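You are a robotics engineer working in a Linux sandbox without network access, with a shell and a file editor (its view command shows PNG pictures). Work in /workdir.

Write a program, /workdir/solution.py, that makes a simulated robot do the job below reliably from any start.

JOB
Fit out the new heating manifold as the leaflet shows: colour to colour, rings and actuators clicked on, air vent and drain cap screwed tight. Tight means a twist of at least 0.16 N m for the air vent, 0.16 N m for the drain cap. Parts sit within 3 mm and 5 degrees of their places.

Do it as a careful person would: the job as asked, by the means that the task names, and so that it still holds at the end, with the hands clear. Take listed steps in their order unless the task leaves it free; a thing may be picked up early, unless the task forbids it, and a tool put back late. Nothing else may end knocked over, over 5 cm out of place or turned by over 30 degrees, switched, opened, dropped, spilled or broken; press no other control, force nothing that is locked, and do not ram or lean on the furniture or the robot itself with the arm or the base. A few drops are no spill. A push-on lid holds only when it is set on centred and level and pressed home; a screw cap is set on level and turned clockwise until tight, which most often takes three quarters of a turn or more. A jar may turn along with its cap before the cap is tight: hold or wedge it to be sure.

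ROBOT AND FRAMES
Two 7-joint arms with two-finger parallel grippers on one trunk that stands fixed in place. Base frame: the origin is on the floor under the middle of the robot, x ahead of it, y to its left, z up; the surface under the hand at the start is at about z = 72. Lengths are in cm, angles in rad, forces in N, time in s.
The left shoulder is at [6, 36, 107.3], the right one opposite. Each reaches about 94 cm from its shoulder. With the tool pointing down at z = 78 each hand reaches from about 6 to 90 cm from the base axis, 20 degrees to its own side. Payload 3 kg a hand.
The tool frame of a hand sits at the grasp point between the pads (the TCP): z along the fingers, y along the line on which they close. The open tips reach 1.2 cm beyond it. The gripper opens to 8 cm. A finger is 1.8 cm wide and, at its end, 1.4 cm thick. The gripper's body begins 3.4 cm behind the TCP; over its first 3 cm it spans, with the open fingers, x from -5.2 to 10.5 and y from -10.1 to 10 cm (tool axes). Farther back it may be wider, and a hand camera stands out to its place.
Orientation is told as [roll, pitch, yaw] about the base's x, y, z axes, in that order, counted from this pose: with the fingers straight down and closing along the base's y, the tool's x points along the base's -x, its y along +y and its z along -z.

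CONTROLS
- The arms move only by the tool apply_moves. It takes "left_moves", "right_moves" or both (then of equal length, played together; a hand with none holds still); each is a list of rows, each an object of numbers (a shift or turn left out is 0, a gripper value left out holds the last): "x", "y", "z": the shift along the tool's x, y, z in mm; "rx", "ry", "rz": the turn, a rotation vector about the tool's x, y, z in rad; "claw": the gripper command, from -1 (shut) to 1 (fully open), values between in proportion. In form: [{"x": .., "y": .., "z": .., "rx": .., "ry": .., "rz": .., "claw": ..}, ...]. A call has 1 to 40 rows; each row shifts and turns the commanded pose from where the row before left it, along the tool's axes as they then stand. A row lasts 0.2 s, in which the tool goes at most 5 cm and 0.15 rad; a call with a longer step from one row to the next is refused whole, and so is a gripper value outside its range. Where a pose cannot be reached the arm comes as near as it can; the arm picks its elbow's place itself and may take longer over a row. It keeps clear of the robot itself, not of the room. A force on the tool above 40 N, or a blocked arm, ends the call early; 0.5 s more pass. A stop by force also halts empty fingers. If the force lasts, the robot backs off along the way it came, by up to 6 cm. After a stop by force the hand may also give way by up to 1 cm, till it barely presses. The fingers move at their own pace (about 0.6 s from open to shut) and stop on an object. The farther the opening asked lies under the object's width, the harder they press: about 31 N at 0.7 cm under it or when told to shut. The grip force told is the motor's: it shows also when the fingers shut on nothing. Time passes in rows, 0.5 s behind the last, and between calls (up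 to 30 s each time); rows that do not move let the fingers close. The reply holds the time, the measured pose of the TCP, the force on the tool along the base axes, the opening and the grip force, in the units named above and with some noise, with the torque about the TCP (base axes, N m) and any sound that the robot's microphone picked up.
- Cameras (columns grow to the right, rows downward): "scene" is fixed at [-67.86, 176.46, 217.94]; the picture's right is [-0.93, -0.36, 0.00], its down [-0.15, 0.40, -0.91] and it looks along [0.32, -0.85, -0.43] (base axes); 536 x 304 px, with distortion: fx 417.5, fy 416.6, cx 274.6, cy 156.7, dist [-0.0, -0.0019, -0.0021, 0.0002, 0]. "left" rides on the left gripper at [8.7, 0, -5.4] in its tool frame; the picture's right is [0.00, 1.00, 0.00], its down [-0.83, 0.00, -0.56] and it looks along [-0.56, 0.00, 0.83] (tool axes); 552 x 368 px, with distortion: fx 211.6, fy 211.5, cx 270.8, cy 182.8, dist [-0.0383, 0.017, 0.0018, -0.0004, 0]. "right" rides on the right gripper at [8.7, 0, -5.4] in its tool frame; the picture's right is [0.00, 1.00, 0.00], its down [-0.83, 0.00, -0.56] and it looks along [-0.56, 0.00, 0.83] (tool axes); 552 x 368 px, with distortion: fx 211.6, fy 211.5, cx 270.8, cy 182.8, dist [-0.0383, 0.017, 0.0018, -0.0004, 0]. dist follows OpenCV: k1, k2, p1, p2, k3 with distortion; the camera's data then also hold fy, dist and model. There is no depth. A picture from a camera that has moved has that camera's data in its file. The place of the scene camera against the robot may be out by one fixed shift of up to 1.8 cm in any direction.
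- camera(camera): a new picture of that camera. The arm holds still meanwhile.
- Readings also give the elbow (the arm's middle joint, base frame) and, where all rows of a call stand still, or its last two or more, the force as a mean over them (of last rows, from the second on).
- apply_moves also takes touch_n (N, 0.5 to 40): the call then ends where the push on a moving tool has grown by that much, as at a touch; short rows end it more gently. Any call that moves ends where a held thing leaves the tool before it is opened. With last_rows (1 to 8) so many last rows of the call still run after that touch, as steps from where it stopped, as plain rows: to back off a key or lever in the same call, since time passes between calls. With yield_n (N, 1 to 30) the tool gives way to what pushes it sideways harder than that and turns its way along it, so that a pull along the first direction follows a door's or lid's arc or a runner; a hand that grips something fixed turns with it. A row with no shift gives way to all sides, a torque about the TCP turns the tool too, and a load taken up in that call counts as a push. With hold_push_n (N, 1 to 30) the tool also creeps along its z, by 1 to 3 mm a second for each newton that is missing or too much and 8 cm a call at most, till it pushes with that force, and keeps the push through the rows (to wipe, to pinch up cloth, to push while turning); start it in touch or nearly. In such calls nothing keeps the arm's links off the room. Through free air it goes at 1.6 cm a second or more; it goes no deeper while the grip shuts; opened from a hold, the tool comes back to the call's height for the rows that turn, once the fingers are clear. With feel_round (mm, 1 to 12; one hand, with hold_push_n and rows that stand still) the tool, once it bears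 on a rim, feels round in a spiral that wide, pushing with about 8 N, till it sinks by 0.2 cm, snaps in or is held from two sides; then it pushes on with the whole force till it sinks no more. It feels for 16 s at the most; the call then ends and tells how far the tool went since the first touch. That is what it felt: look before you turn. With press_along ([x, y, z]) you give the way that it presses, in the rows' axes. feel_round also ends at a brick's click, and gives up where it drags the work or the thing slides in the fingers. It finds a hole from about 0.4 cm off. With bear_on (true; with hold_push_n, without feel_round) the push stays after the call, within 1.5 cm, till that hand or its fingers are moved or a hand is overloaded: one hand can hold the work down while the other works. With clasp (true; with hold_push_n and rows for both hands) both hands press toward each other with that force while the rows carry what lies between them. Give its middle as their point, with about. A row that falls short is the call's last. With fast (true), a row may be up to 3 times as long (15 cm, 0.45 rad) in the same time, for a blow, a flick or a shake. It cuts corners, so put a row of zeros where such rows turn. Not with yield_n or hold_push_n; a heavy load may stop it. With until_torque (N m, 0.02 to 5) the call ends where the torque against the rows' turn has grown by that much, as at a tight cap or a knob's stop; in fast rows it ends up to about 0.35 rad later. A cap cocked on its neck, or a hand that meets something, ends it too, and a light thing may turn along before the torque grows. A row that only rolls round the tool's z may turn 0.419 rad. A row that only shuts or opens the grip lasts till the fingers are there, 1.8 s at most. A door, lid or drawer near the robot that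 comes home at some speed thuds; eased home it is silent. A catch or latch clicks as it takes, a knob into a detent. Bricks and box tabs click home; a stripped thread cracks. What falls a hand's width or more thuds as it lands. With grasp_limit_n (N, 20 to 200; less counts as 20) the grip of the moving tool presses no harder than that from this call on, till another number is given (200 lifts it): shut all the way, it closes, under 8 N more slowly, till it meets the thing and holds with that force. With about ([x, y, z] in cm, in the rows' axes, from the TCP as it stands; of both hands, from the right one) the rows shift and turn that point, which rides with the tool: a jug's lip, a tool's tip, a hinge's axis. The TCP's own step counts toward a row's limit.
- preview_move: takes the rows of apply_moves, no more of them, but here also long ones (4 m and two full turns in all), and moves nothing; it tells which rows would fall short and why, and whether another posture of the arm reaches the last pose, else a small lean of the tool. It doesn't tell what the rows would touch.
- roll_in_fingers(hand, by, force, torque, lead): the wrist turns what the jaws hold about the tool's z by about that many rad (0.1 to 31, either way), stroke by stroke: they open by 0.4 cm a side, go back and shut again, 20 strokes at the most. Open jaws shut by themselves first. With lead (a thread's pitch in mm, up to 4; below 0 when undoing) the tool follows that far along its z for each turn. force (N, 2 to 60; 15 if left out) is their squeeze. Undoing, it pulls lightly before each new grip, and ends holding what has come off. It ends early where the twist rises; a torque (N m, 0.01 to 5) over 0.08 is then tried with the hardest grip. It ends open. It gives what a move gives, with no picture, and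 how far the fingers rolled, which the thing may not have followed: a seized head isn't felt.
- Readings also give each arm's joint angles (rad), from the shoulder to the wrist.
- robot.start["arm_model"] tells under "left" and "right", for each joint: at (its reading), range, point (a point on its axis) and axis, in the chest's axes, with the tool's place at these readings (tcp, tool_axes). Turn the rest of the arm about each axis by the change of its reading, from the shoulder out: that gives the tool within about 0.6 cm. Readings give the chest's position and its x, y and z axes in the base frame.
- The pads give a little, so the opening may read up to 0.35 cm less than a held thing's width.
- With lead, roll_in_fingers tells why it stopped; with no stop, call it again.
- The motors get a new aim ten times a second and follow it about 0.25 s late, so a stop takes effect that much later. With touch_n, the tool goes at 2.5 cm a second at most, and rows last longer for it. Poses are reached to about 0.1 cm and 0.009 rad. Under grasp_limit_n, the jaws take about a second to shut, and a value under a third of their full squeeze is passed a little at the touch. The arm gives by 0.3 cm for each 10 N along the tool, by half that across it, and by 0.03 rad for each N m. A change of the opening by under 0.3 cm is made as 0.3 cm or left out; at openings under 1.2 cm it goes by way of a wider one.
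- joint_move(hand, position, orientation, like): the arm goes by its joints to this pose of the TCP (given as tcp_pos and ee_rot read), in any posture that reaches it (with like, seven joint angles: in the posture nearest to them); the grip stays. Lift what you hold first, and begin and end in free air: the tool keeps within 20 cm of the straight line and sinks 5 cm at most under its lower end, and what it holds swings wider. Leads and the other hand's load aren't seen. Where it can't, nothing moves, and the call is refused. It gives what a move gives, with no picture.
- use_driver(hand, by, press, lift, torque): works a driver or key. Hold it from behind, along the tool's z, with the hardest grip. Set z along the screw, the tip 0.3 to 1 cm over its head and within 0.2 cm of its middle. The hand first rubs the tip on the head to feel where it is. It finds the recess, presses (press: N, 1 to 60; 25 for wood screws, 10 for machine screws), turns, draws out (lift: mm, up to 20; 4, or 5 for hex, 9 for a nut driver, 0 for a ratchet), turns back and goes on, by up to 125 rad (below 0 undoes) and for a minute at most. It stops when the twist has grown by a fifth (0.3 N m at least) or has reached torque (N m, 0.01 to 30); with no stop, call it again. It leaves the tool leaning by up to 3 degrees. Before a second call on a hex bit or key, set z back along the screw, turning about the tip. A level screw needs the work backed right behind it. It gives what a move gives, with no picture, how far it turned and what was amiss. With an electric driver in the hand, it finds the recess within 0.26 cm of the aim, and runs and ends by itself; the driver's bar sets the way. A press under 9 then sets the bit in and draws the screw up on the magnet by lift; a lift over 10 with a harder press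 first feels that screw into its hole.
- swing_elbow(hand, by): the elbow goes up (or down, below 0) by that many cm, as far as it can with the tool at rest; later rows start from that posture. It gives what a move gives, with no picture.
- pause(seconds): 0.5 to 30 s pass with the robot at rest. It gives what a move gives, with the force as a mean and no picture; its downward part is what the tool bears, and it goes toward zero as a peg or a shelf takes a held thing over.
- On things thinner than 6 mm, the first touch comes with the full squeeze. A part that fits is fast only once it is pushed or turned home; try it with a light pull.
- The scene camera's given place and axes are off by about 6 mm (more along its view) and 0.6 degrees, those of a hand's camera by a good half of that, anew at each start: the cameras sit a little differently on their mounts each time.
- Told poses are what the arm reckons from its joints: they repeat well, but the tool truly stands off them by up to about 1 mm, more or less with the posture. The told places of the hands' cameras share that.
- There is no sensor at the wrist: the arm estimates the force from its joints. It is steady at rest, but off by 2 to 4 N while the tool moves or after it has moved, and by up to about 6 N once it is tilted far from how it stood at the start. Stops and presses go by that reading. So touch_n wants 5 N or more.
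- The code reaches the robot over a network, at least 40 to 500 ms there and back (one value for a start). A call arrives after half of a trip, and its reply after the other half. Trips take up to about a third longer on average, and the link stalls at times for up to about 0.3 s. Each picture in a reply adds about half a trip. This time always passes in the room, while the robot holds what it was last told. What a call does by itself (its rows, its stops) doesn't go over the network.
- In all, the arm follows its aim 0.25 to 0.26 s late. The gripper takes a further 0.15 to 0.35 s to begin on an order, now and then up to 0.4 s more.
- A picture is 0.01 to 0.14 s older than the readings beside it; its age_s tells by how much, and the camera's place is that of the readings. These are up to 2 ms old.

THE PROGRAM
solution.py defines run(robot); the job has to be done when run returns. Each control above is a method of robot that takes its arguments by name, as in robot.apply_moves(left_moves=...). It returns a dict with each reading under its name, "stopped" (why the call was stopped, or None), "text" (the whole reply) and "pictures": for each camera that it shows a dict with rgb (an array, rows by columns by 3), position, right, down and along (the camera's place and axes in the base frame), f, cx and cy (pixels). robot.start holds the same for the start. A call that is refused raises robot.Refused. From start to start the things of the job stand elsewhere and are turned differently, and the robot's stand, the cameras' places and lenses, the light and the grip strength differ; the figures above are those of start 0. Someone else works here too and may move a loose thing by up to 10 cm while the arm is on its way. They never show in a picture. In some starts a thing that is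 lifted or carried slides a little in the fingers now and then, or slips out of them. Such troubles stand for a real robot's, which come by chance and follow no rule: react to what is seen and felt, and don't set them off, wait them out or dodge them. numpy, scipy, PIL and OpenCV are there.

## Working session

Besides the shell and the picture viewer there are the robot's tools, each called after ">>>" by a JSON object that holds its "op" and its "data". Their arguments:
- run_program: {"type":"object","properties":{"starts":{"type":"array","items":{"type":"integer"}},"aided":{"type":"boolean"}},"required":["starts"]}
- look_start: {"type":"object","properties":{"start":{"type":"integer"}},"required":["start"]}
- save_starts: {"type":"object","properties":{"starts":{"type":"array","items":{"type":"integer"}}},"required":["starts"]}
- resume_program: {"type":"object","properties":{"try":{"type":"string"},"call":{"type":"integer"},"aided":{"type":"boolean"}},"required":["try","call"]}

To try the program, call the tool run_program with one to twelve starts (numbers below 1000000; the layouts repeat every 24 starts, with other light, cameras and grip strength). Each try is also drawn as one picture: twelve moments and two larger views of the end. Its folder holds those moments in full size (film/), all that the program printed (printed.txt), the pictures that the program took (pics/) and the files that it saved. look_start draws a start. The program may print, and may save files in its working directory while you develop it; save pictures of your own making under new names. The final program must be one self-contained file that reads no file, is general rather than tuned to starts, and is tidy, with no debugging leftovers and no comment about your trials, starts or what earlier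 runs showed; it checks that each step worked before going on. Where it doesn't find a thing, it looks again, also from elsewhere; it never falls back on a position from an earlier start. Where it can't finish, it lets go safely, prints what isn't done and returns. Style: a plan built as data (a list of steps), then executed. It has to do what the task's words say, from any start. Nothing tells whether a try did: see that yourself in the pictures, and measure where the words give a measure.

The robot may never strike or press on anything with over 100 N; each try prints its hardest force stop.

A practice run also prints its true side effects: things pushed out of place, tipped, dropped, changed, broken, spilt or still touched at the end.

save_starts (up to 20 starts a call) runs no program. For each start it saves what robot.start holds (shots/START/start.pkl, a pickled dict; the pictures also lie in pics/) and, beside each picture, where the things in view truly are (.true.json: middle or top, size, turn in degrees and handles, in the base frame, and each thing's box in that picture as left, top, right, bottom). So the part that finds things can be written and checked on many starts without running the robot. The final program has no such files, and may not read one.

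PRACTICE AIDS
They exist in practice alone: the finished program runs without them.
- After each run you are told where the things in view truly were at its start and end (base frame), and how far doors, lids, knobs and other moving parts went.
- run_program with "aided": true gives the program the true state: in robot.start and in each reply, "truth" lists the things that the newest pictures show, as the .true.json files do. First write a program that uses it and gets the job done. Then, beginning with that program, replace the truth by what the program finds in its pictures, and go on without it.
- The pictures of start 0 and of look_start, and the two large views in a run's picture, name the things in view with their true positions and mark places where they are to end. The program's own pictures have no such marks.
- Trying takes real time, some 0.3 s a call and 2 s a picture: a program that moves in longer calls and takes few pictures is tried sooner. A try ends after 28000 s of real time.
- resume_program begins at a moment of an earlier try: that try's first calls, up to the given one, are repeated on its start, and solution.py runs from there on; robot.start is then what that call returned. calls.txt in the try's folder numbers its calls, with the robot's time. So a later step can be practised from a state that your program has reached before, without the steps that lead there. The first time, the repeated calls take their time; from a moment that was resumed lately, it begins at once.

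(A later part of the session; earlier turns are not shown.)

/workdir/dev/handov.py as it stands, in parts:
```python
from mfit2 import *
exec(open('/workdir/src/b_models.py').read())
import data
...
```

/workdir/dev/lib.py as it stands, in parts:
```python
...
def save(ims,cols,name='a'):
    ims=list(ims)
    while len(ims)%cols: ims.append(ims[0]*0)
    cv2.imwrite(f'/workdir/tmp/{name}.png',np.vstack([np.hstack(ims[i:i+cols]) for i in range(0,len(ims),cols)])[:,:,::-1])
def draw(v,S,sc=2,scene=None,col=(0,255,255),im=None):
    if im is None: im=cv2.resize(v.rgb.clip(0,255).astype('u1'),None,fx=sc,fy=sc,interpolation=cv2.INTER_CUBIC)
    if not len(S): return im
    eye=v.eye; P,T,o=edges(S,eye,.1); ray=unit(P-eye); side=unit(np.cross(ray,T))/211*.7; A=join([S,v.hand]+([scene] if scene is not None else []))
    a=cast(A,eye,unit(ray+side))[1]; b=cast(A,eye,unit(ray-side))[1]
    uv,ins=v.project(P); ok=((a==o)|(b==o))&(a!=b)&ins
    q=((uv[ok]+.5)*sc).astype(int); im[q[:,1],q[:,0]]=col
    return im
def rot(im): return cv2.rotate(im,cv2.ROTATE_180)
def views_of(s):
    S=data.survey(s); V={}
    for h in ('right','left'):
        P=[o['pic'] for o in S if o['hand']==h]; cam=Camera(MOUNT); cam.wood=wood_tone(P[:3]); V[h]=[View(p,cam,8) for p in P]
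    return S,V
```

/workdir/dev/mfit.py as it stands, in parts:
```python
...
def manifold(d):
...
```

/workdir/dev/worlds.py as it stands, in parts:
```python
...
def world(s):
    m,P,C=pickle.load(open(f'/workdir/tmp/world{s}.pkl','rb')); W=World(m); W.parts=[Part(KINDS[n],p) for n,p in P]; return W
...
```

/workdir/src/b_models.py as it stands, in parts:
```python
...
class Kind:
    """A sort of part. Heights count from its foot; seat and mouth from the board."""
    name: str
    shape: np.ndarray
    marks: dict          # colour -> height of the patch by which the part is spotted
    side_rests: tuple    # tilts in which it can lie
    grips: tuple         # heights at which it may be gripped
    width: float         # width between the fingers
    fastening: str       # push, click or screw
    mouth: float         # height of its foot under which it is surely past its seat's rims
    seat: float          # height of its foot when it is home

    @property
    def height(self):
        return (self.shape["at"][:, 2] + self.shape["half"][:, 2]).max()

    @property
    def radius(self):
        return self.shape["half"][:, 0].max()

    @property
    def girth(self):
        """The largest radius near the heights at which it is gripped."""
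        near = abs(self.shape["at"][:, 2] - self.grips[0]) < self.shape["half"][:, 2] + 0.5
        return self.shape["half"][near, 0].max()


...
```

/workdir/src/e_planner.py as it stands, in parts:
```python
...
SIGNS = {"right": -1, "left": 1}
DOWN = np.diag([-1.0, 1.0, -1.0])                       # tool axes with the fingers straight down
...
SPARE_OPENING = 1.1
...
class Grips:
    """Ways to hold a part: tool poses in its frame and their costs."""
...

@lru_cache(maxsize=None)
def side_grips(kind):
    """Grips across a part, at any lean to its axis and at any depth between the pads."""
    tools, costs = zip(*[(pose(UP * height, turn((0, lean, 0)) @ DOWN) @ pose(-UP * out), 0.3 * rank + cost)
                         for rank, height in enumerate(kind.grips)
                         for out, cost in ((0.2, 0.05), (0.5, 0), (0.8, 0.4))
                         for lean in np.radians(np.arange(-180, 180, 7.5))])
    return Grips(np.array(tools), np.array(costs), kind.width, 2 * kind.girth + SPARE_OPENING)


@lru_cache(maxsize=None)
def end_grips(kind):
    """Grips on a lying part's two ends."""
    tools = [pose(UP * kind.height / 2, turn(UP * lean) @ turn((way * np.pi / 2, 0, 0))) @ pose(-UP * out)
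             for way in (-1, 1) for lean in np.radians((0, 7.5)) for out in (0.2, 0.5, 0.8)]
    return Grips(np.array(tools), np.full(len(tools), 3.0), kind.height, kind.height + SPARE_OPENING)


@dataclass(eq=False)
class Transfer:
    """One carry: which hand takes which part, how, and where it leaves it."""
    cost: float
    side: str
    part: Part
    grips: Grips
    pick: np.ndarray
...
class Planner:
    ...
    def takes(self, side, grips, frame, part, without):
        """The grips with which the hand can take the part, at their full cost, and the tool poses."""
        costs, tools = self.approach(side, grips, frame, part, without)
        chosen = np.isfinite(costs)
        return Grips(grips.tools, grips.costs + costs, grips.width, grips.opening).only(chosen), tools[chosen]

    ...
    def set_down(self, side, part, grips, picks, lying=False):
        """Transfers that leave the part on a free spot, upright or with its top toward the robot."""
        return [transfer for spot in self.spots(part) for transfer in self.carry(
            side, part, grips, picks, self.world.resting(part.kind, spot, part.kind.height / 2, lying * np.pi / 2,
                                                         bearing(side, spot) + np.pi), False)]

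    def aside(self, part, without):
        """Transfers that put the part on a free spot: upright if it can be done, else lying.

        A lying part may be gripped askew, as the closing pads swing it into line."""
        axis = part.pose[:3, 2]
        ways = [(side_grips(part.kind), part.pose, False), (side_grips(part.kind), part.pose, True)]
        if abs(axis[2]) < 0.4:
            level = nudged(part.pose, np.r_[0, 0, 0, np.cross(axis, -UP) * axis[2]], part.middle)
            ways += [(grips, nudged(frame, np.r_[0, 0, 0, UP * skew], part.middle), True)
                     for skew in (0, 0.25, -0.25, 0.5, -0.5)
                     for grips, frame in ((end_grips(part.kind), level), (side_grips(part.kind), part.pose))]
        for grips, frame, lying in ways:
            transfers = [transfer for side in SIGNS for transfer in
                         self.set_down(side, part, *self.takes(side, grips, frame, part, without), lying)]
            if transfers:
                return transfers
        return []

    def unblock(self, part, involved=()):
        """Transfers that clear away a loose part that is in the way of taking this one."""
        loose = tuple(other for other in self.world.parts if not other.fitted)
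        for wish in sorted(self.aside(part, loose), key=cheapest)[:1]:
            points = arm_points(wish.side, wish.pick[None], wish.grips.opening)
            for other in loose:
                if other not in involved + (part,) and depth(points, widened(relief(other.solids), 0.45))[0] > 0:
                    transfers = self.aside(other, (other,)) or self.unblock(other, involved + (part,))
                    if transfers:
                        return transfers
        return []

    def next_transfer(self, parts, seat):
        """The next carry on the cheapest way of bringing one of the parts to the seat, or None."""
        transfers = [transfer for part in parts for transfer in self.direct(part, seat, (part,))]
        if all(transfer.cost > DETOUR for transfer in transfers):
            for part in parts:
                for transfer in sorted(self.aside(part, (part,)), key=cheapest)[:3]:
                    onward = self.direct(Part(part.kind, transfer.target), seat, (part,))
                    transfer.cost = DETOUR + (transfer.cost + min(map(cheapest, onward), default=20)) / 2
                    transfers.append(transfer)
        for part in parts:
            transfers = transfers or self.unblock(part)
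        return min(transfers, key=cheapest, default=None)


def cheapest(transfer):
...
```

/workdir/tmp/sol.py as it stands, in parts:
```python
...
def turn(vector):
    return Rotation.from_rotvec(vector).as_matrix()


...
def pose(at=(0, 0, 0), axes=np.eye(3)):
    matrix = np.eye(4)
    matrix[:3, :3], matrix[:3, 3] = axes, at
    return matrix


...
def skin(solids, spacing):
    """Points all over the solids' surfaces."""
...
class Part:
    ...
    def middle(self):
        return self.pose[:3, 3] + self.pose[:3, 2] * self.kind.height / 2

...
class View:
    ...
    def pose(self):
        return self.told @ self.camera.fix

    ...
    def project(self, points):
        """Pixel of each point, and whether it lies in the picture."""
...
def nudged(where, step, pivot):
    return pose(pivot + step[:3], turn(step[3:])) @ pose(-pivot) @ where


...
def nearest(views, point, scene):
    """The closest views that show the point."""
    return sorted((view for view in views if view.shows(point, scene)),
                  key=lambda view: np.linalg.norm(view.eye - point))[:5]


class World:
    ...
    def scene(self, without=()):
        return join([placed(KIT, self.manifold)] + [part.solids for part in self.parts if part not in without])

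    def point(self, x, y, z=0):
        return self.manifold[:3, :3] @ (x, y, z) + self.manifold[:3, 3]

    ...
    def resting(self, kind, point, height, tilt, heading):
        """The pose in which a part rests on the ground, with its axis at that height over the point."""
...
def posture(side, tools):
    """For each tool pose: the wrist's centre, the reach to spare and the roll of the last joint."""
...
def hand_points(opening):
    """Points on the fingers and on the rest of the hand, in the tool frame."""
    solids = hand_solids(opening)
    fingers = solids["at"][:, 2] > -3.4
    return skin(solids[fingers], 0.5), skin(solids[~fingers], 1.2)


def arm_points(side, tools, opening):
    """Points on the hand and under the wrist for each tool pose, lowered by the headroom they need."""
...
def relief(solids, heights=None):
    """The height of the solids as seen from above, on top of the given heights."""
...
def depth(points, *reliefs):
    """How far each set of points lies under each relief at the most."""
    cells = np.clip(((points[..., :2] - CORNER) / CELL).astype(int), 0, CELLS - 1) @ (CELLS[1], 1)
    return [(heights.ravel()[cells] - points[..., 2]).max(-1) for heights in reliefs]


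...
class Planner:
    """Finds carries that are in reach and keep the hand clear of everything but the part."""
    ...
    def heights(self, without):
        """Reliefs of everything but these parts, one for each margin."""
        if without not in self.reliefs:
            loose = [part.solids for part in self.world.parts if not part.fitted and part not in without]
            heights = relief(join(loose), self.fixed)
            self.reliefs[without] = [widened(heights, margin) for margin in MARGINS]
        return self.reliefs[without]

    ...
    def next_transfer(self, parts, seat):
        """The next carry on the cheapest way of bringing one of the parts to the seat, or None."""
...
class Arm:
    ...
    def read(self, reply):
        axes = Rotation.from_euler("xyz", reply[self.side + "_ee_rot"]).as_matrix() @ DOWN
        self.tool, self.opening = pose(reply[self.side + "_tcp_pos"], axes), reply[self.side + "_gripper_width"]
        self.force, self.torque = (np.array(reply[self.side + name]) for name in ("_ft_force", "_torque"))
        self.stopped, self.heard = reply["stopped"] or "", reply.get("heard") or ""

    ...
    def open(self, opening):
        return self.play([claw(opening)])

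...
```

View /workdir/tmp/a.png

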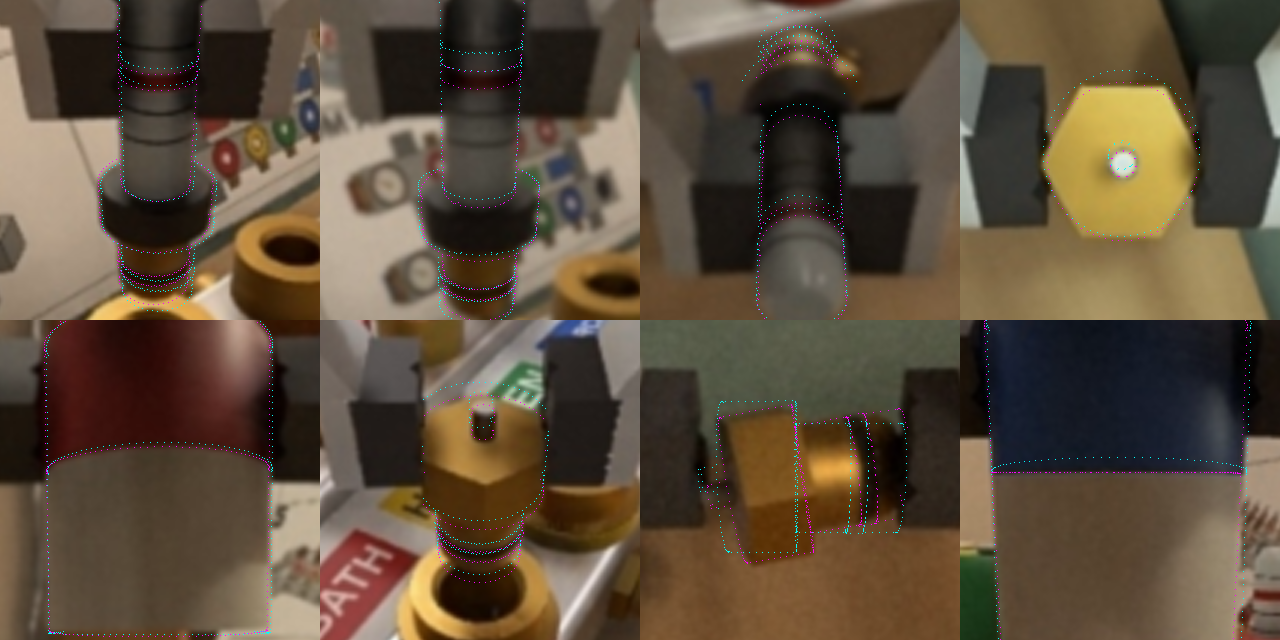

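```bash
cd /workdir/dev && export OMP_NUM_THREADS=1 && cat worlds.py && cat > t8.py <<'E'
from worlds import *
W=world(0); S,V=views_of(0)
ring=[p for p in W.parts if p.kind is RING and p.middle[0]>89][0]
print(ring.pose.round(2), W.manifold[:3,3])
for p in W.parts:
    if np.linalg.norm(p.middle-ring.middle)<14: print(p.kind.name,p.middle.round(1),round(np.degrees(p.tilt)))
ims=[]
for v in nearest(V['left']+V['right'],ring.middle,W.scene([ring]))[:3]:
    im=draw(v,W.scene(),4); c=((v.project(ring.middle)[0]+.5)*4).astype(int); h=210; im=np.pad(im,((h,h),(h,h),(0,0))); ims.append(rot(im[c[1]:c[1]+2*h,c[0]:c[0]+2*h]))
save(ims,3)
E
python3 t8.py
```

```text
from lib import *
KINDS={k.name:k for k in [CAP,VENT,METER,RING,INSERT,RED_DIAL,BLUE_DIAL,*ACTUATORS.values()]}
def world(s):
    m,P,C=pickle.load(open(f'/workdir/tmp/world{s}.pkl','rb')); W=World(m); W.parts=[Part(KINDS[n],p) for n,p in P]; return W
if __name__=='__main__':
    for s in data.STARTS:
        W=world(s); out=[]
        for p in W.parts:
            m=p.middle; sh=np.array([6,36*np.sign(m[1]-0)]); v=m[:2]-sh; r=np.linalg.norm(v); a=p.pose[:3,2]
            rel=np.degrees((math.atan2(a[1],a[0])-math.atan2(v[1],v[0])+np.pi)%(2*np.pi)-np.pi)
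            if p.tilt>.1: out.append('%s r%.0f z%.1f t%.0f h%.0f'%(p.kind.name.split()[-1][:4],r,m[2],np.degrees(p.tilt),rel))
            elif r>83: out.append('%s r%.0f z%.1f'%(p.kind.name.split()[-1][:4].upper(),r,m[2]))
        print(s,W.manifold[:2,3].round(1),'; '.join(out))
[[ 9.700e-01 -0.000e+00  2.300e-01  9.003e+01]
 [ 0.000e+00  1.000e+00  1.000e-02  2.605e+01]
 [-2.300e-01 -1.000e-02  9.700e-01  7.232e+01]
 [ 0.000e+00  0.000e+00  0.000e+00  1.000e+00]] [78.77900514 -5.46065341 72.90391057]
red thermometer [81.9 32.8 74.3] 0
locking ring [90.2 26.1 73.1] 13
locking ring [90.7 19.  72.8] 0
valve insert [80.1 17.4 74.5] 0
valve insert [83.4 24.8 74.5] 0
```

View /workdir/tmp/a.png

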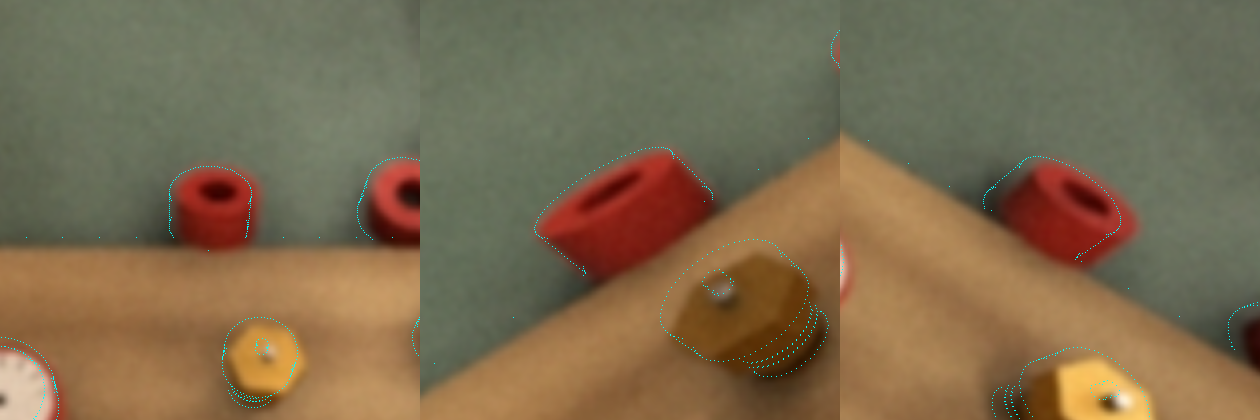

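```bash
cd /workdir && cp -r src tmp/src_v2 && python3 - <<'E'
import re
p='src/e_planner.py'; s=open(p).read()
old=s[s.index('@lru_cache(maxsize=None)\ndef side_grips'):s.index('@lru_cache(maxsize=None)\ndef end_grips')]
new='''@lru_cache(maxsize=None)
def side_grips(kind, cramped=False):
    """Grips across a part, at any lean to its axis and at any depth between the pads.

    Cramped ones open less, and may take the part with no more than the pads' corners."""
    outs = {0.2: 0.05, 0.5: 0, 0.8: 0.4} | ({1.1: 1.0, 1.4: 2.0, 1.65: 4.0} if cramped else {})
    tools, costs = [], []
    for rank, height in enumerate(kind.grips):
        for lean in np.radians(np.arange(-180, 180, 7.5)):
            for out, cost in outs.items():
                tool = pose(UP * height, turn((0, lean, 0)) @ DOWN) @ pose(-UP * out)
                if out < 1 or bite(kind, tool) > 0.45:
                    tools.append(tool)
                    costs.append(0.3 * rank + cost)
    return Grips(np.array(tools), np.array(costs), kind.width, 2 * kind.girth + SPARE_OPENING - 0.5 * cramped)


def bite(kind, tool):
    """The length of the part's waist that lies well within the pads."""
    low, high = kind.waist
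    x, _, z = ((np.arange(low, high, 0.05)[:, None] * UP - tool[:3, 3]) @ tool[:3, :3]).T
    return 0.05 * ((abs(x) < 0.85) & (z > -0.7) & (z < 1.15)).sum()


'''
s=s.replace(old,new)
old=s[s.index('    def aside(self'):s.index('    def unblock(self')]
new='''    def aside(self, part, without, cramped=False):
        """Transfers that put the part on a free spot: upright if it can be done, else lying.

        A lying part may be gripped askew, as the closing pads swing it into line."""
        axis, sides = part.pose[:3, 2], side_grips(part.kind, cramped)
        ways = [(sides, part.pose, False), (side_grips(part.kind, True), part.pose, False), (sides, part.pose, True)]
        if abs(axis[2]) < 0.4:
            level = nudged(part.pose, np.r_[0, 0, 0, np.cross(axis, -UP) * axis[2]], part.middle)
            holds = [(end_grips(part.kind), level)] * (cramped or part.kind.radius < 1.85) + [(sides, part.pose)]
            ways += [(grips, nudged(frame, np.r_[0, 0, 0, UP * skew], part.middle), True)
                     for skew in (0, 0.25, -0.25, 0.5, -0.5) for grips, frame in holds]
        for grips, frame, lying in ways:
            transfers = [transfer for side in SIGNS for transfer in
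                         self.set_down(side, part, *self.takes(side, grips, frame, part, without), lying)]
            if transfers:
                return transfers
        return []

'''
s=s.replace(old,new)
s=s.replace('''            transfers = transfers or self.unblock(part)
''','''            transfers = transfers or self.unblock(part)
        for part in parts:
            transfers = transfers or self.aside(part, (part,), True)
''')
open(p,'w').write(s)
p='src/b_models.py'; s=open(p).read()
s=s.replace('''    @property
    def girth(self):
        """The largest radius near the heights at which it is gripped."""
        near = abs(self.shape["at"][:, 2] - self.grips[0]) < self.shape["half"][:, 2] + 0.5
        return self.shape["half"][near, 0].max()
''','''    @property
    def girth(self):
        """The largest radius near the heights at which it is gripped."""
        near = abs(self.shape["at"][:, 2] - self.grips[0]) < self.shape["half"][:, 2] + 0.5
        return self.shape["half"][near, 0].max()

    @property
    def waist(self):
        """The heights between which it has that radius."""
        drums = self.shape[self.shape["half"][:, 0] == self.girth]
        return (drums["at"][:, 2] - drums["half"][:, 2]).min(), (drums["at"][:, 2] + drums["half"][:, 2]).max()
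''')
open(p,'w').write(s)
E
cd dev; export OMP_NUM_THREADS=1; (python3 t5.py 0 25 2 3 4 5 6 7 8 9 > ../tmp/o1.txt 2>&1 &  python3 t5.py 34 11 12 13 14 15 16 17 18 19 > ../tmp/o2.txt 2>&1; wait); cat ../tmp/o1.txt ../tmp/o2.txt
```

```text
Traceback (most recent call last):
  File "/workdir/dev/t5.py", line 22, in <module>
    for s in map(int,sys.argv[1+v:]): sim(s,v)
                                      ~~~^^^^^
  File "/workdir/dev/t5.py", line 10, in sim
    P=Planner(W); t=P.next_transfer([p for p in W.parts if p.kind is kind and not p.fitted],seat)
                    ~~~~~~~~~~~~~~~^^^^^^^^^^^^^^^^^^^^^^^^^^^^^^^^^^^^^^^^^^^^^^^^^^^^^^^^^^^^^^
  File "/workdir/tmp/sol.py", line 936, in next_transfer
    for transfer in sorted(self.aside(part, (part,)), key=cheapest)[:3]:
                           ~~~~~~~~~~^^^^^^^^^^^^^^^
  File "/workdir/tmp/sol.py", line 909, in aside
    holds = [(end_grips(part.kind), level)] * (cramped or part.kind.radius < 1.85) + [(sides, part.pose)]
            ~~~~~~~~~~~~~~~~~~~~~~~~~~~~~~~~^~~~~~~~~~~~~~~~~~~~~~~~~~~~~~~~~~~~~~
TypeError: can't multiply sequence by non-int of type 'numpy.bool'
Traceback (most recent call last):
  File "/workdir/dev/t5.py", line 22, in <module>
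    for s in map(int,sys.argv[1+v:]): sim(s,v)
                                      ~~~^^^^^
  File "/workdir/dev/t5.py", line 10, in sim
    P=Planner(W); t=P.next_transfer([p for p in W.parts if p.kind is kind and not p.fitted],seat)
                    ~~~~~~~~~~~~~~~^^^^^^^^^^^^^^^^^^^^^^^^^^^^^^^^^^^^^^^^^^^^^^^^^^^^^^^^^^^^^^
  File "/workdir/tmp/sol.py", line 936, in next_transfer
    for transfer in sorted(self.aside(part, (part,)), key=cheapest)[:3]:
                           ~~~~~~~~~~^^^^^^^^^^^^^^^
  File "/workdir/tmp/sol.py", line 909, in aside
    holds = [(end_grips(part.kind), level)] * (cramped or part.kind.radius < 1.85) + [(sides, part.pose)]
            ~~~~~~~~~~~~~~~~~~~~~~~~~~~~~~~~^~~~~~~~~~~~~~~~~~~~~~~~~~~~~~~~~~~~~~
TypeError: can't multiply sequence by non-int of type 'numpy.bool'
```

```bash
cd /workdir && sed -i 's/\* (cramped or part.kind.radius < 1.85)/* (cramped or part.kind not in ACTUATORS.values())/' src/e_planner.py; cd dev; export OMP_NUM_THREADS=1; python3 -c "import lib"; (python3 t5.py 0 25 2 3 4 5 6 7 8 9 > ../tmp/o1.txt 2>&1 & sleep 2; python3 t5.py 34 11 12 13 14 15 16 17 18 19 > ../tmp/o2.txt 2>&1; wait); cat ../tmp/o1.txt ../tmp/o2.txt | cut -c1-130
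```

```text
0 transfers 25 26s
     air vent r to [67.  1.] t90 c5.7 pick l0 sp2.6 place l0 sp11.7 roll -0.0 w3.0 z3.4
     valve insert l to [63.  6.] t0 c0.0 pick l0 sp8.9 place l0 sp14.8 roll -0.5 w1.9 z2.7
     NONE locking ring
25 transfers 26 27s
     air vent r to [65.  9.] t90 c7.2 pick l0 sp2.4 place l0 sp7.8 roll 1.6 w5.1 z2.5
     valve insert l to [63. 31.] t0 c0.0 pick l0 sp5.9 place l0 sp22.0 roll -0.8 w1.9 z2.7
     yellow actuator l to [66.  5.] t90 c5.8 pick l15 sp4.7 place l15 sp10.1 roll -0.0 w3.7 z3.1
2 transfers 22 18s
     yellow actuator l to [65. -7.] t90 c4.8 pick l0 sp6.5 place l0 sp10.4 roll 0.0 w3.7 z4.1
3 transfers 23 28s
     valve insert l to [63.  6.] t0 c0.4 pick l15 sp2.8 place l15 sp18.3 roll -0.9 w1.9 z2.7
     yellow actuator r to [65.  8.] t90 c4.9 pick l0 sp22.6 place l0 sp9.9 roll 3.1 w3.7 z4.1
4 transfers 28 32s
     air vent r to [65.  7.] t90 c9.6 pick l23 sp9.5 place l7 sp8.5 roll -1.5 w5.1 z2.5
     valve insert l to [65.  5.] t90 c14.1 pick l25 sp0.5 place l15 sp9.9 roll 0.0 w1.9 z2.1
     red actuator r to [65. 15.] t90 c5.1 pick l6 sp4.3 place l8 sp8.0 roll 3.1 w3.7 z4.2
     yellow actuator r to [65.  7.] t90 c4.9 pick l0 sp16.2 place l0 sp10.1 roll -0.0 w3.7 z4.1
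5 transfers 25 32s
     yellow actuator r to [65.  7.] t90 c4.9 pick l0 sp17.6 place l0 sp10.1 roll 3.1 w3.7 z4.1
     green actuator r to [65.  7.] t90 c5.1 pick l0 sp1.6 place l0 sp10.1 roll -0.0 w3.7 z4.1
     blue actuator r to [65.  7.] t90 c4.9 pick l0 sp12.1 place l0 sp10.1 roll 3.1 w3.7 z4.1
6 transfers 23 23s
     air vent r to [65. 17.] t90 c5.7 pick l0 sp10.8 place l0 sp3.5 roll -0.0 w3.0 z3.4
     air vent r SEAT c5.5 pick l52 sp11.6 place l38 sp4.6 roll 1.3 w3.0 z3.8
     red actuator r to [65. 14.] t90 c4.9 pick l0 sp6.8 place l0 sp6.2 roll 3.1 w3.7 z4.1
7 transfers 25 30s
     air vent r to [65.  9.] t90 c7.6 pick l15 sp3.4 place l0 sp8.0 roll -1.6 w5.1 z2.5
8 transfers 26 27s
     air vent r to [ 66. -18.] t90 c7.8 pick l8 sp5.6 place l8 sp19.5 roll 1.5 w5.1 z2.5
9 transfers 29 31s
     air vent r to [65. 12.] t90 c8.6 pick l15 sp6.4 place l15 sp0.7 roll -0.0 w3.0 z2.6
     valve insert l to [63.  6.] t0 c0.9 pick l23 sp3.0 place l23 sp20.0 roll -0.7 w1.9 z2.7
     valve insert l to [65. 13.] t0 c0.1 pick l7 sp3.1 place l8 sp18.2 roll -0.8 w1.9 z2.7
     red actuator r to [65.  7.] t90 c5.1 pick l0 sp7.0 place l0 sp10.2 roll -0.0 w3.7 z4.1
     yellow actuator r to [65.  7.] t90 c4.9 pick l0 sp19.4 place l0 sp10.2 roll -0.0 w3.7 z4.1
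     red thermometer l to [ 64. -13.] t90 c4.9 pick l0 sp9.5 place l0 sp5.6 roll -0.0 w3.5 z2.2
34 transfers 27 31s
     air vent r to [66.  1.] t90 c7.2 pick l8 sp2.6 place l8 sp11.8 roll 1.5 w5.1 z2.5
     valve insert l to [66.  5.] t90 c14.0 pick l25 sp0.9 place l15 sp8.6 roll -0.0 w1.9 z2.1
     red actuator r to [66.  1.] t90 c4.9 pick l0 sp4.7 place l0 sp13.4 roll 3.1 w3.7 z4.1
11 transfers 29 41s
     air vent r to [65.  7.] t90 c7.5 pick l0 sp1.8 place l0 sp8.7 roll -1.6 w5.1 z2.5
     valve insert l to [65. -7.] t90 c15.6 pick l30 sp0.8 place l0 sp8.5 roll -1.6 w3.1 z1.6
     blue actuator r to [65. 14.] t90 c4.9 pick l0 sp13.4 place l0 sp6.5 roll -0.0 w3.7 z4.1
12 transfers 23 26s
     air vent r to [65. 10.] t90 c10.2 pick l0 sp4.2 place l0 sp7.2 roll 1.6 w5.1 z2.5
     air vent r SEAT c7.1 pick l52 sp15.5 place l38 sp0.7 roll 1.4 w3.0 z3.8
     green actuator r to [66.  1.] t90 c5.1 pick l8 sp2.2 place l7 sp11.1 roll 3.1 w3.7 z4.0
13 transfers 23 25s
     red actuator r to [66.  2.] t90 c4.8 pick l0 sp5.7 place l0 sp13.1 roll -0.0 w3.7 z4.1
14 transfers 24 29s
15 transfers 22 21s
     red thermometer l to [65.  6.] t90 c4.9 pick l0 sp6.6 place l0 sp15.9 roll -0.0 w3.5 z2.2
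16 transfers 28 36s
     air vent r to [ 66. -36.] t90 c7.4 pick l0 sp6.3 place l0 sp22.0 roll 1.6 w5.1 z2.5
     valve insert l to [65. -7.] t90 c15.9 pick l38 sp0.8 place l8 sp8.2 roll 1.5 w3.1 z1.6
     red actuator r to [65.  7.] t90 c4.8 pick l0 sp6.4 place l0 sp10.3 roll 0.0 w3.7 z4.1
     yellow actuator r to [65.  7.] t90 c4.9 pick l8 sp18.3 place l8 sp7.7 roll 0.0 w3.7 z4.0
17 transfers 23 24s
18 transfers 26 28s
     air vent r to [ 66. -13.] t90 c7.2 pick l0 sp2.7 place l0 sp17.9 roll 1.6 w5.1 z2.5
     red actuator r to [ 66. -13.] t90 c4.9 pick l0 sp6.8 place l0 sp19.4 roll -0.0 w3.7 z4.1
     green actuator r to [65.  8.] t90 c4.9 pick l8 sp2.4 place l7 sp7.5 roll -0.0 w3.7 z4.0
19 transfers 26 34s
     air vent r to [65. 15.] t90 c7.2 pick l8 sp3.1 place l8 sp4.4 roll 1.5 w5.1 z2.5
     green actuator r to [67.  1.] t90 c5.3 pick l0 sp0.8 place l0 sp12.5 roll 0.0 w3.7 z4.1
```

```bash
cd /workdir/dev && export OMP_NUM_THREADS=1 && cat > t8.py <<'E'
from worlds import *
W=world(0)
ring=[p for p in W.parts if p.kind is RING and p.middle[0]>89 and p.middle[1]<20][0]
W.parts=[ring]; P=Planner(W); g=side_grips(RING,True); print(len(g.costs),g.opening,RING.waist, ring.pose[:3,3])
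for name,SP in (('15',SPINS),('5',np.array([pose(axes=turn(UP*a)) for a in np.radians(np.arange(0,360,5))]))):
    tools=(ring.pose@SP[:,None]@g.tools).reshape(-1,4,4)
    _,spare,roll=posture('left',tools); lean=np.arccos(np.clip(-tools[:,2,2],-1,1))
    ok=(spare>.4)&(abs(roll+ROLL_MIDDLE)<ROLL_RANGE)&(lean<.95); T=tools[ok]; H=P.heights((ring,))
    pts=arm_points('left',T,g.opening); own,d=depth(pts,relief(ring.solids),H[0])
    pads=hand_points(g.width)[0]@T[:,:3,:3].swapaxes(1,2)+T[:,None,:3,3]; pd=depth(pads,H[0])[0]+.13
    m=np.max([own,d,pd],0)
    for i in np.argsort(m)[:8]:
        c=np.clip(((pts[i,:,:2]-CORNER)/CELL).astype(int),0,CELLS-1); j=np.argmax(H[0][c[:,0],c[:,1]]-pts[i,:,2])
        print(name,'own %.2f d %.2f pad %.2f lean %.0f yaxis'%(own[i],d[i],pd[i],np.degrees(lean[ok][i])),T[i,:2,1].round(2),'tcp',T[i,:3,3].round(2),'spare %.1f'%spare[ok][i],'worst',pts[i,j].round(2))
E
python3 t8.py
```

```text
214 3.5 (np.float64(0.0), np.float64(1.6)) [90.71391756 18.95341978 72.00391057]
15 own -3.40 d 0.45 pad 0.45 lean 30 yaxis [-0.06 -1.  ] tcp [90.17 18.99 73.96] spare 1.1 worst [91.34 15.76 73.24]
15 own -3.40 d 0.57 pad 0.57 lean 30 yaxis [0.55 0.83] tcp [90.26 19.26 73.96] spare 0.7 worst [88.36 16.74 72.34]
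15 own -3.79 d 0.72 pad 0.35 lean 38 yaxis [-0.06 -1.  ] tcp [90.05 19.   73.88] spare 2.0 worst [84.49  9.13 76.58]
15 own -3.55 d 0.80 pad 0.80 lean 38 yaxis [-0.06 -1.  ] tcp [90.23 18.98 73.64] spare 1.8 worst [91.47 15.75 73.1 ]
15 own -3.14 d 0.83 pad 0.83 lean 30 yaxis [0.55 0.83] tcp [90.38 19.18 73.7 ] spare 0.5 worst [88.48 16.65 72.08]
15 own -3.40 d 0.83 pad 0.45 lean 30 yaxis [0.06 1.  ] tcp [90.17 18.99 73.96] spare 1.1 worst [79.16 18.3  72.67]
15 own -3.14 d 0.92 pad 0.92 lean 30 yaxis [-0.06 -1.  ] tcp [90.31 18.98 73.7 ] spare 0.9 worst [91.49 15.75 72.98]
15 own -3.14 d 1.09 pad 0.92 lean 30 yaxis [0.06 1.  ] tcp [90.31 18.98 73.7 ] spare 0.9 worst [79.31 18.29 72.41]
5 own -3.40 d 0.24 pad 0.24 lean 30 yaxis [-0.15 -0.99] tcp [90.17 19.04 73.96] spare 1.2 worst [91.13 16.18 73.24]
5 own -3.40 d 0.42 pad 0.24 lean 30 yaxis [0.15 0.99] tcp [90.17 19.04 73.96] spare 1.2 worst [78.31 19.43 73.08]
5 own -3.40 d 0.45 pad 0.45 lean 30 yaxis [-0.06 -1.  ] tcp [90.17 18.99 73.96] spare 1.1 worst [91.34 15.76 73.24]
5 own -3.40 d 0.57 pad 0.57 lean 30 yaxis [0.55 0.83] tcp [90.26 19.26 73.96] spare 0.7 worst [88.36 16.74 72.34]
5 own -3.14 d 0.71 pad 0.71 lean 30 yaxis [0.15 0.99] tcp [90.32 19.01 73.7 ] spare 1.0 worst [91.28 16.15 72.98]
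5 own -3.14 d 0.71 pad 0.71 lean 30 yaxis [-0.15 -0.99] tcp [90.32 19.01 73.7 ] spare 1.0 worst [91.28 16.15 72.98]
5 own -3.79 d 0.72 pad 0.35 lean 38 yaxis [-0.06 -1.  ] tcp [90.05 19.   73.88] spare 2.0 worst [84.49  9.13 76.58]
5 own -3.55 d 0.80 pad 0.80 lean 38 yaxis [-0.06 -1.  ] tcp [90.23 18.98 73.64] spare 1.8 worst [91.47 15.75 73.1 ]
```

```bash
cd /workdir/dev && export OMP_NUM_THREADS=1 && cat > t9.py <<'E'
# random drops: can the planner bring a fallen part to its seat?
from worlds import *
rng=np.random.default_rng(int(sys.argv[1])); N=int(sys.argv[2]); bad=0
for trial in range(N):
    W=world(rng.choice(data.STARTS)); k=rng.integers(20)
    for st in PLAN[:k+1]:
        part=[p for p in W.parts if p.kind is st.kind and not p.fitted][0]; seat=pose(W.point(st.x,st.y,st.kind.seat)); part.pose=seat; part.fitted=True
    part.fitted=False; kind=part.kind
    while True:
        tilt=rng.choice((0,180)+kind.side_rests*3) if kind not in (METER,VENT,INSERT,RED_DIAL,BLUE_DIAL) else rng.choice(kind.side_rests+((180,) if 'thermo' in kind.name else ()))
        x,y=rng.uniform(-22,10),rng.uniform(-28,28); h=rng.uniform(0,6.28)
        part.pose=W.resting(kind,W.point(x,y),kind.height/2,np.radians(tilt),h)
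        if gap(W.scene([part]),skin(part.solids,.4)).min()>-.03 and not (abs(x)<6 and abs(y)<15): break
    seq=[]
    for n in range(6):
        t=Planner(W).next_transfer([part],seat)
        if t is None: seq.append('NONE'); break
        seq.append('%s%s%.0f'%('' if t.part is part else 'other ','seat' if t.to_seat else 'drag' if getattr(t,'drag',0) else 't%.0f:'%np.degrees(Part(kind,t.target).tilt),t.cost)); t.part.pose=t.target
        if t.to_seat: break
    else: seq.append('LOOP')
    if seq[-1] in('NONE','LOOP'): bad+=1
    if seq[-1] in('NONE','LOOP') or len(seq)>3: print(kind.name,'tilt',tilt,'at %.1f %.1f head %.0f'%(x,y,np.degrees(h)),'dy %.0f'%W.manifold[1,3],seq,flush=True)
print('bad',bad,'of',N)
E
(python3 t9.py 1 80 > ../tmp/o1.txt 2>&1 & sleep 2; python3 t9.py 2 80 > ../tmp/o2.txt 2>&1; wait); cat ../tmp/o1.txt ../tmp/o2.txt | cut -c1-150
```

```text
valve insert tilt 80 at 7.4 18.3 head 319 dy -1 ['NONE']
green actuator tilt 180 at 4.4 -18.8 head 135 dy 4 ['NONE']
yellow actuator tilt 180 at 0.1 -18.0 head 143 dy -0 ['NONE']
drain cap tilt 180 at -9.8 12.6 head 235 dy -0 ['NONE']
valve insert tilt 80 at -7.4 4.8 head 302 dy -1 ['NONE']
locking ring tilt 90 at 9.1 15.4 head 285 dy -1 ['NONE']
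valve insert tilt 80 at 9.2 7.0 head 250 dy 5 ['NONE']
blue thermometer tilt 49 at 9.6 14.5 head 129 dy -0 ['NONE']
drain cap tilt 0 at 9.1 -12.0 head 269 dy -5 ['NONE']
blue actuator tilt 90 at 10.0 -13.3 head 306 dy -1 ['NONE']
valve insert tilt 80 at 8.8 2.2 head 278 dy 9 ['NONE']
air vent tilt 90 at 8.5 -19.4 head 184 dy -0 ['other t0:0', 't90:7', 't0:5', 'seat1']
valve insert tilt 80 at -13.7 -13.2 head 104 dy -1 ['t90:15', 't90:13', 't90:13', 't90:13', 't90:13', 't90:13', 'LOOP']
locking ring tilt 90 at 8.9 -2.3 head 301 dy 5 ['NONE']
blue thermometer tilt 49 at 8.9 10.7 head 300 dy -1 ['NONE']
locking ring tilt 180 at 4.0 26.9 head 71 dy -1 ['NONE']
valve insert tilt 80 at 9.6 -5.3 head 108 dy -1 ['NONE']
flow meter tilt 78 at 9.2 -18.5 head 221 dy -5 ['other t90:0', 'other t0:0', 't0:7', 'seat1']
red actuator tilt 180 at -4.9 -19.2 head 99 dy -1 ['NONE']
valve insert tilt 80 at 7.4 19.9 head 80 dy -6 ['other t0:0', 't90:15', 't0:5', 'seat0']
flow meter tilt 78 at 7.3 -19.2 head 272 dy 5 ['NONE']
locking ring tilt 180 at -16.8 12.3 head 142 dy -6 ['NONE']
red actuator tilt 180 at -13.5 -26.9 head 104 dy 5 ['NONE']
yellow actuator tilt 180 at -16.7 -10.6 head 191 dy 9 ['NONE']
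blue thermometer tilt 180 at -16.6 14.0 head 30 dy -6 ['NONE']
bad 22 of 80
valve insert tilt 80 at -8.5 7.5 head 348 dy 5 ['NONE']
blue thermometer tilt 180 at -9.0 26.6 head 218 dy -0 ['NONE']
flow meter tilt 78 at 8.2 -14.3 head 231 dy -0 ['NONE']
blue thermometer tilt 180 at -17.8 17.6 head 330 dy -1 ['NONE']
blue thermometer tilt 180 at -11.0 -7.4 head 88 dy 5 ['NONE']
valve insert tilt 80 at -13.0 10.8 head 168 dy 5 ['t90:16', 't90:13', 't90:13', 't90:13', 't90:13', 't90:13', 'LOOP']
valve insert tilt 80 at 9.6 13.2 head 226 dy -5 ['NONE']
flow meter tilt 97 at 8.4 20.4 head 88 dy -1 ['NONE']
valve insert tilt 80 at -4.0 -17.0 head 19 dy -1 ['t90:15', 't90:13', 't90:13', 't90:13', 't90:13', 't90:13', 'LOOP']
locking ring tilt 180 at -17.3 23.7 head 233 dy -1 ['NONE']
locking ring tilt 0 at 7.5 -5.2 head 187 dy -5 ['NONE']
locking ring tilt 180 at -3.7 -27.7 head 276 dy -5 ['NONE']
yellow actuator tilt 180 at 7.9 17.1 head 52 dy 4 ['NONE']
flow meter tilt 78 at 8.1 -18.2 head 300 dy -1 ['NONE']
red thermometer tilt 90 at 9.4 8.1 head 213 dy -6 ['NONE']
bad 15 of 80
```

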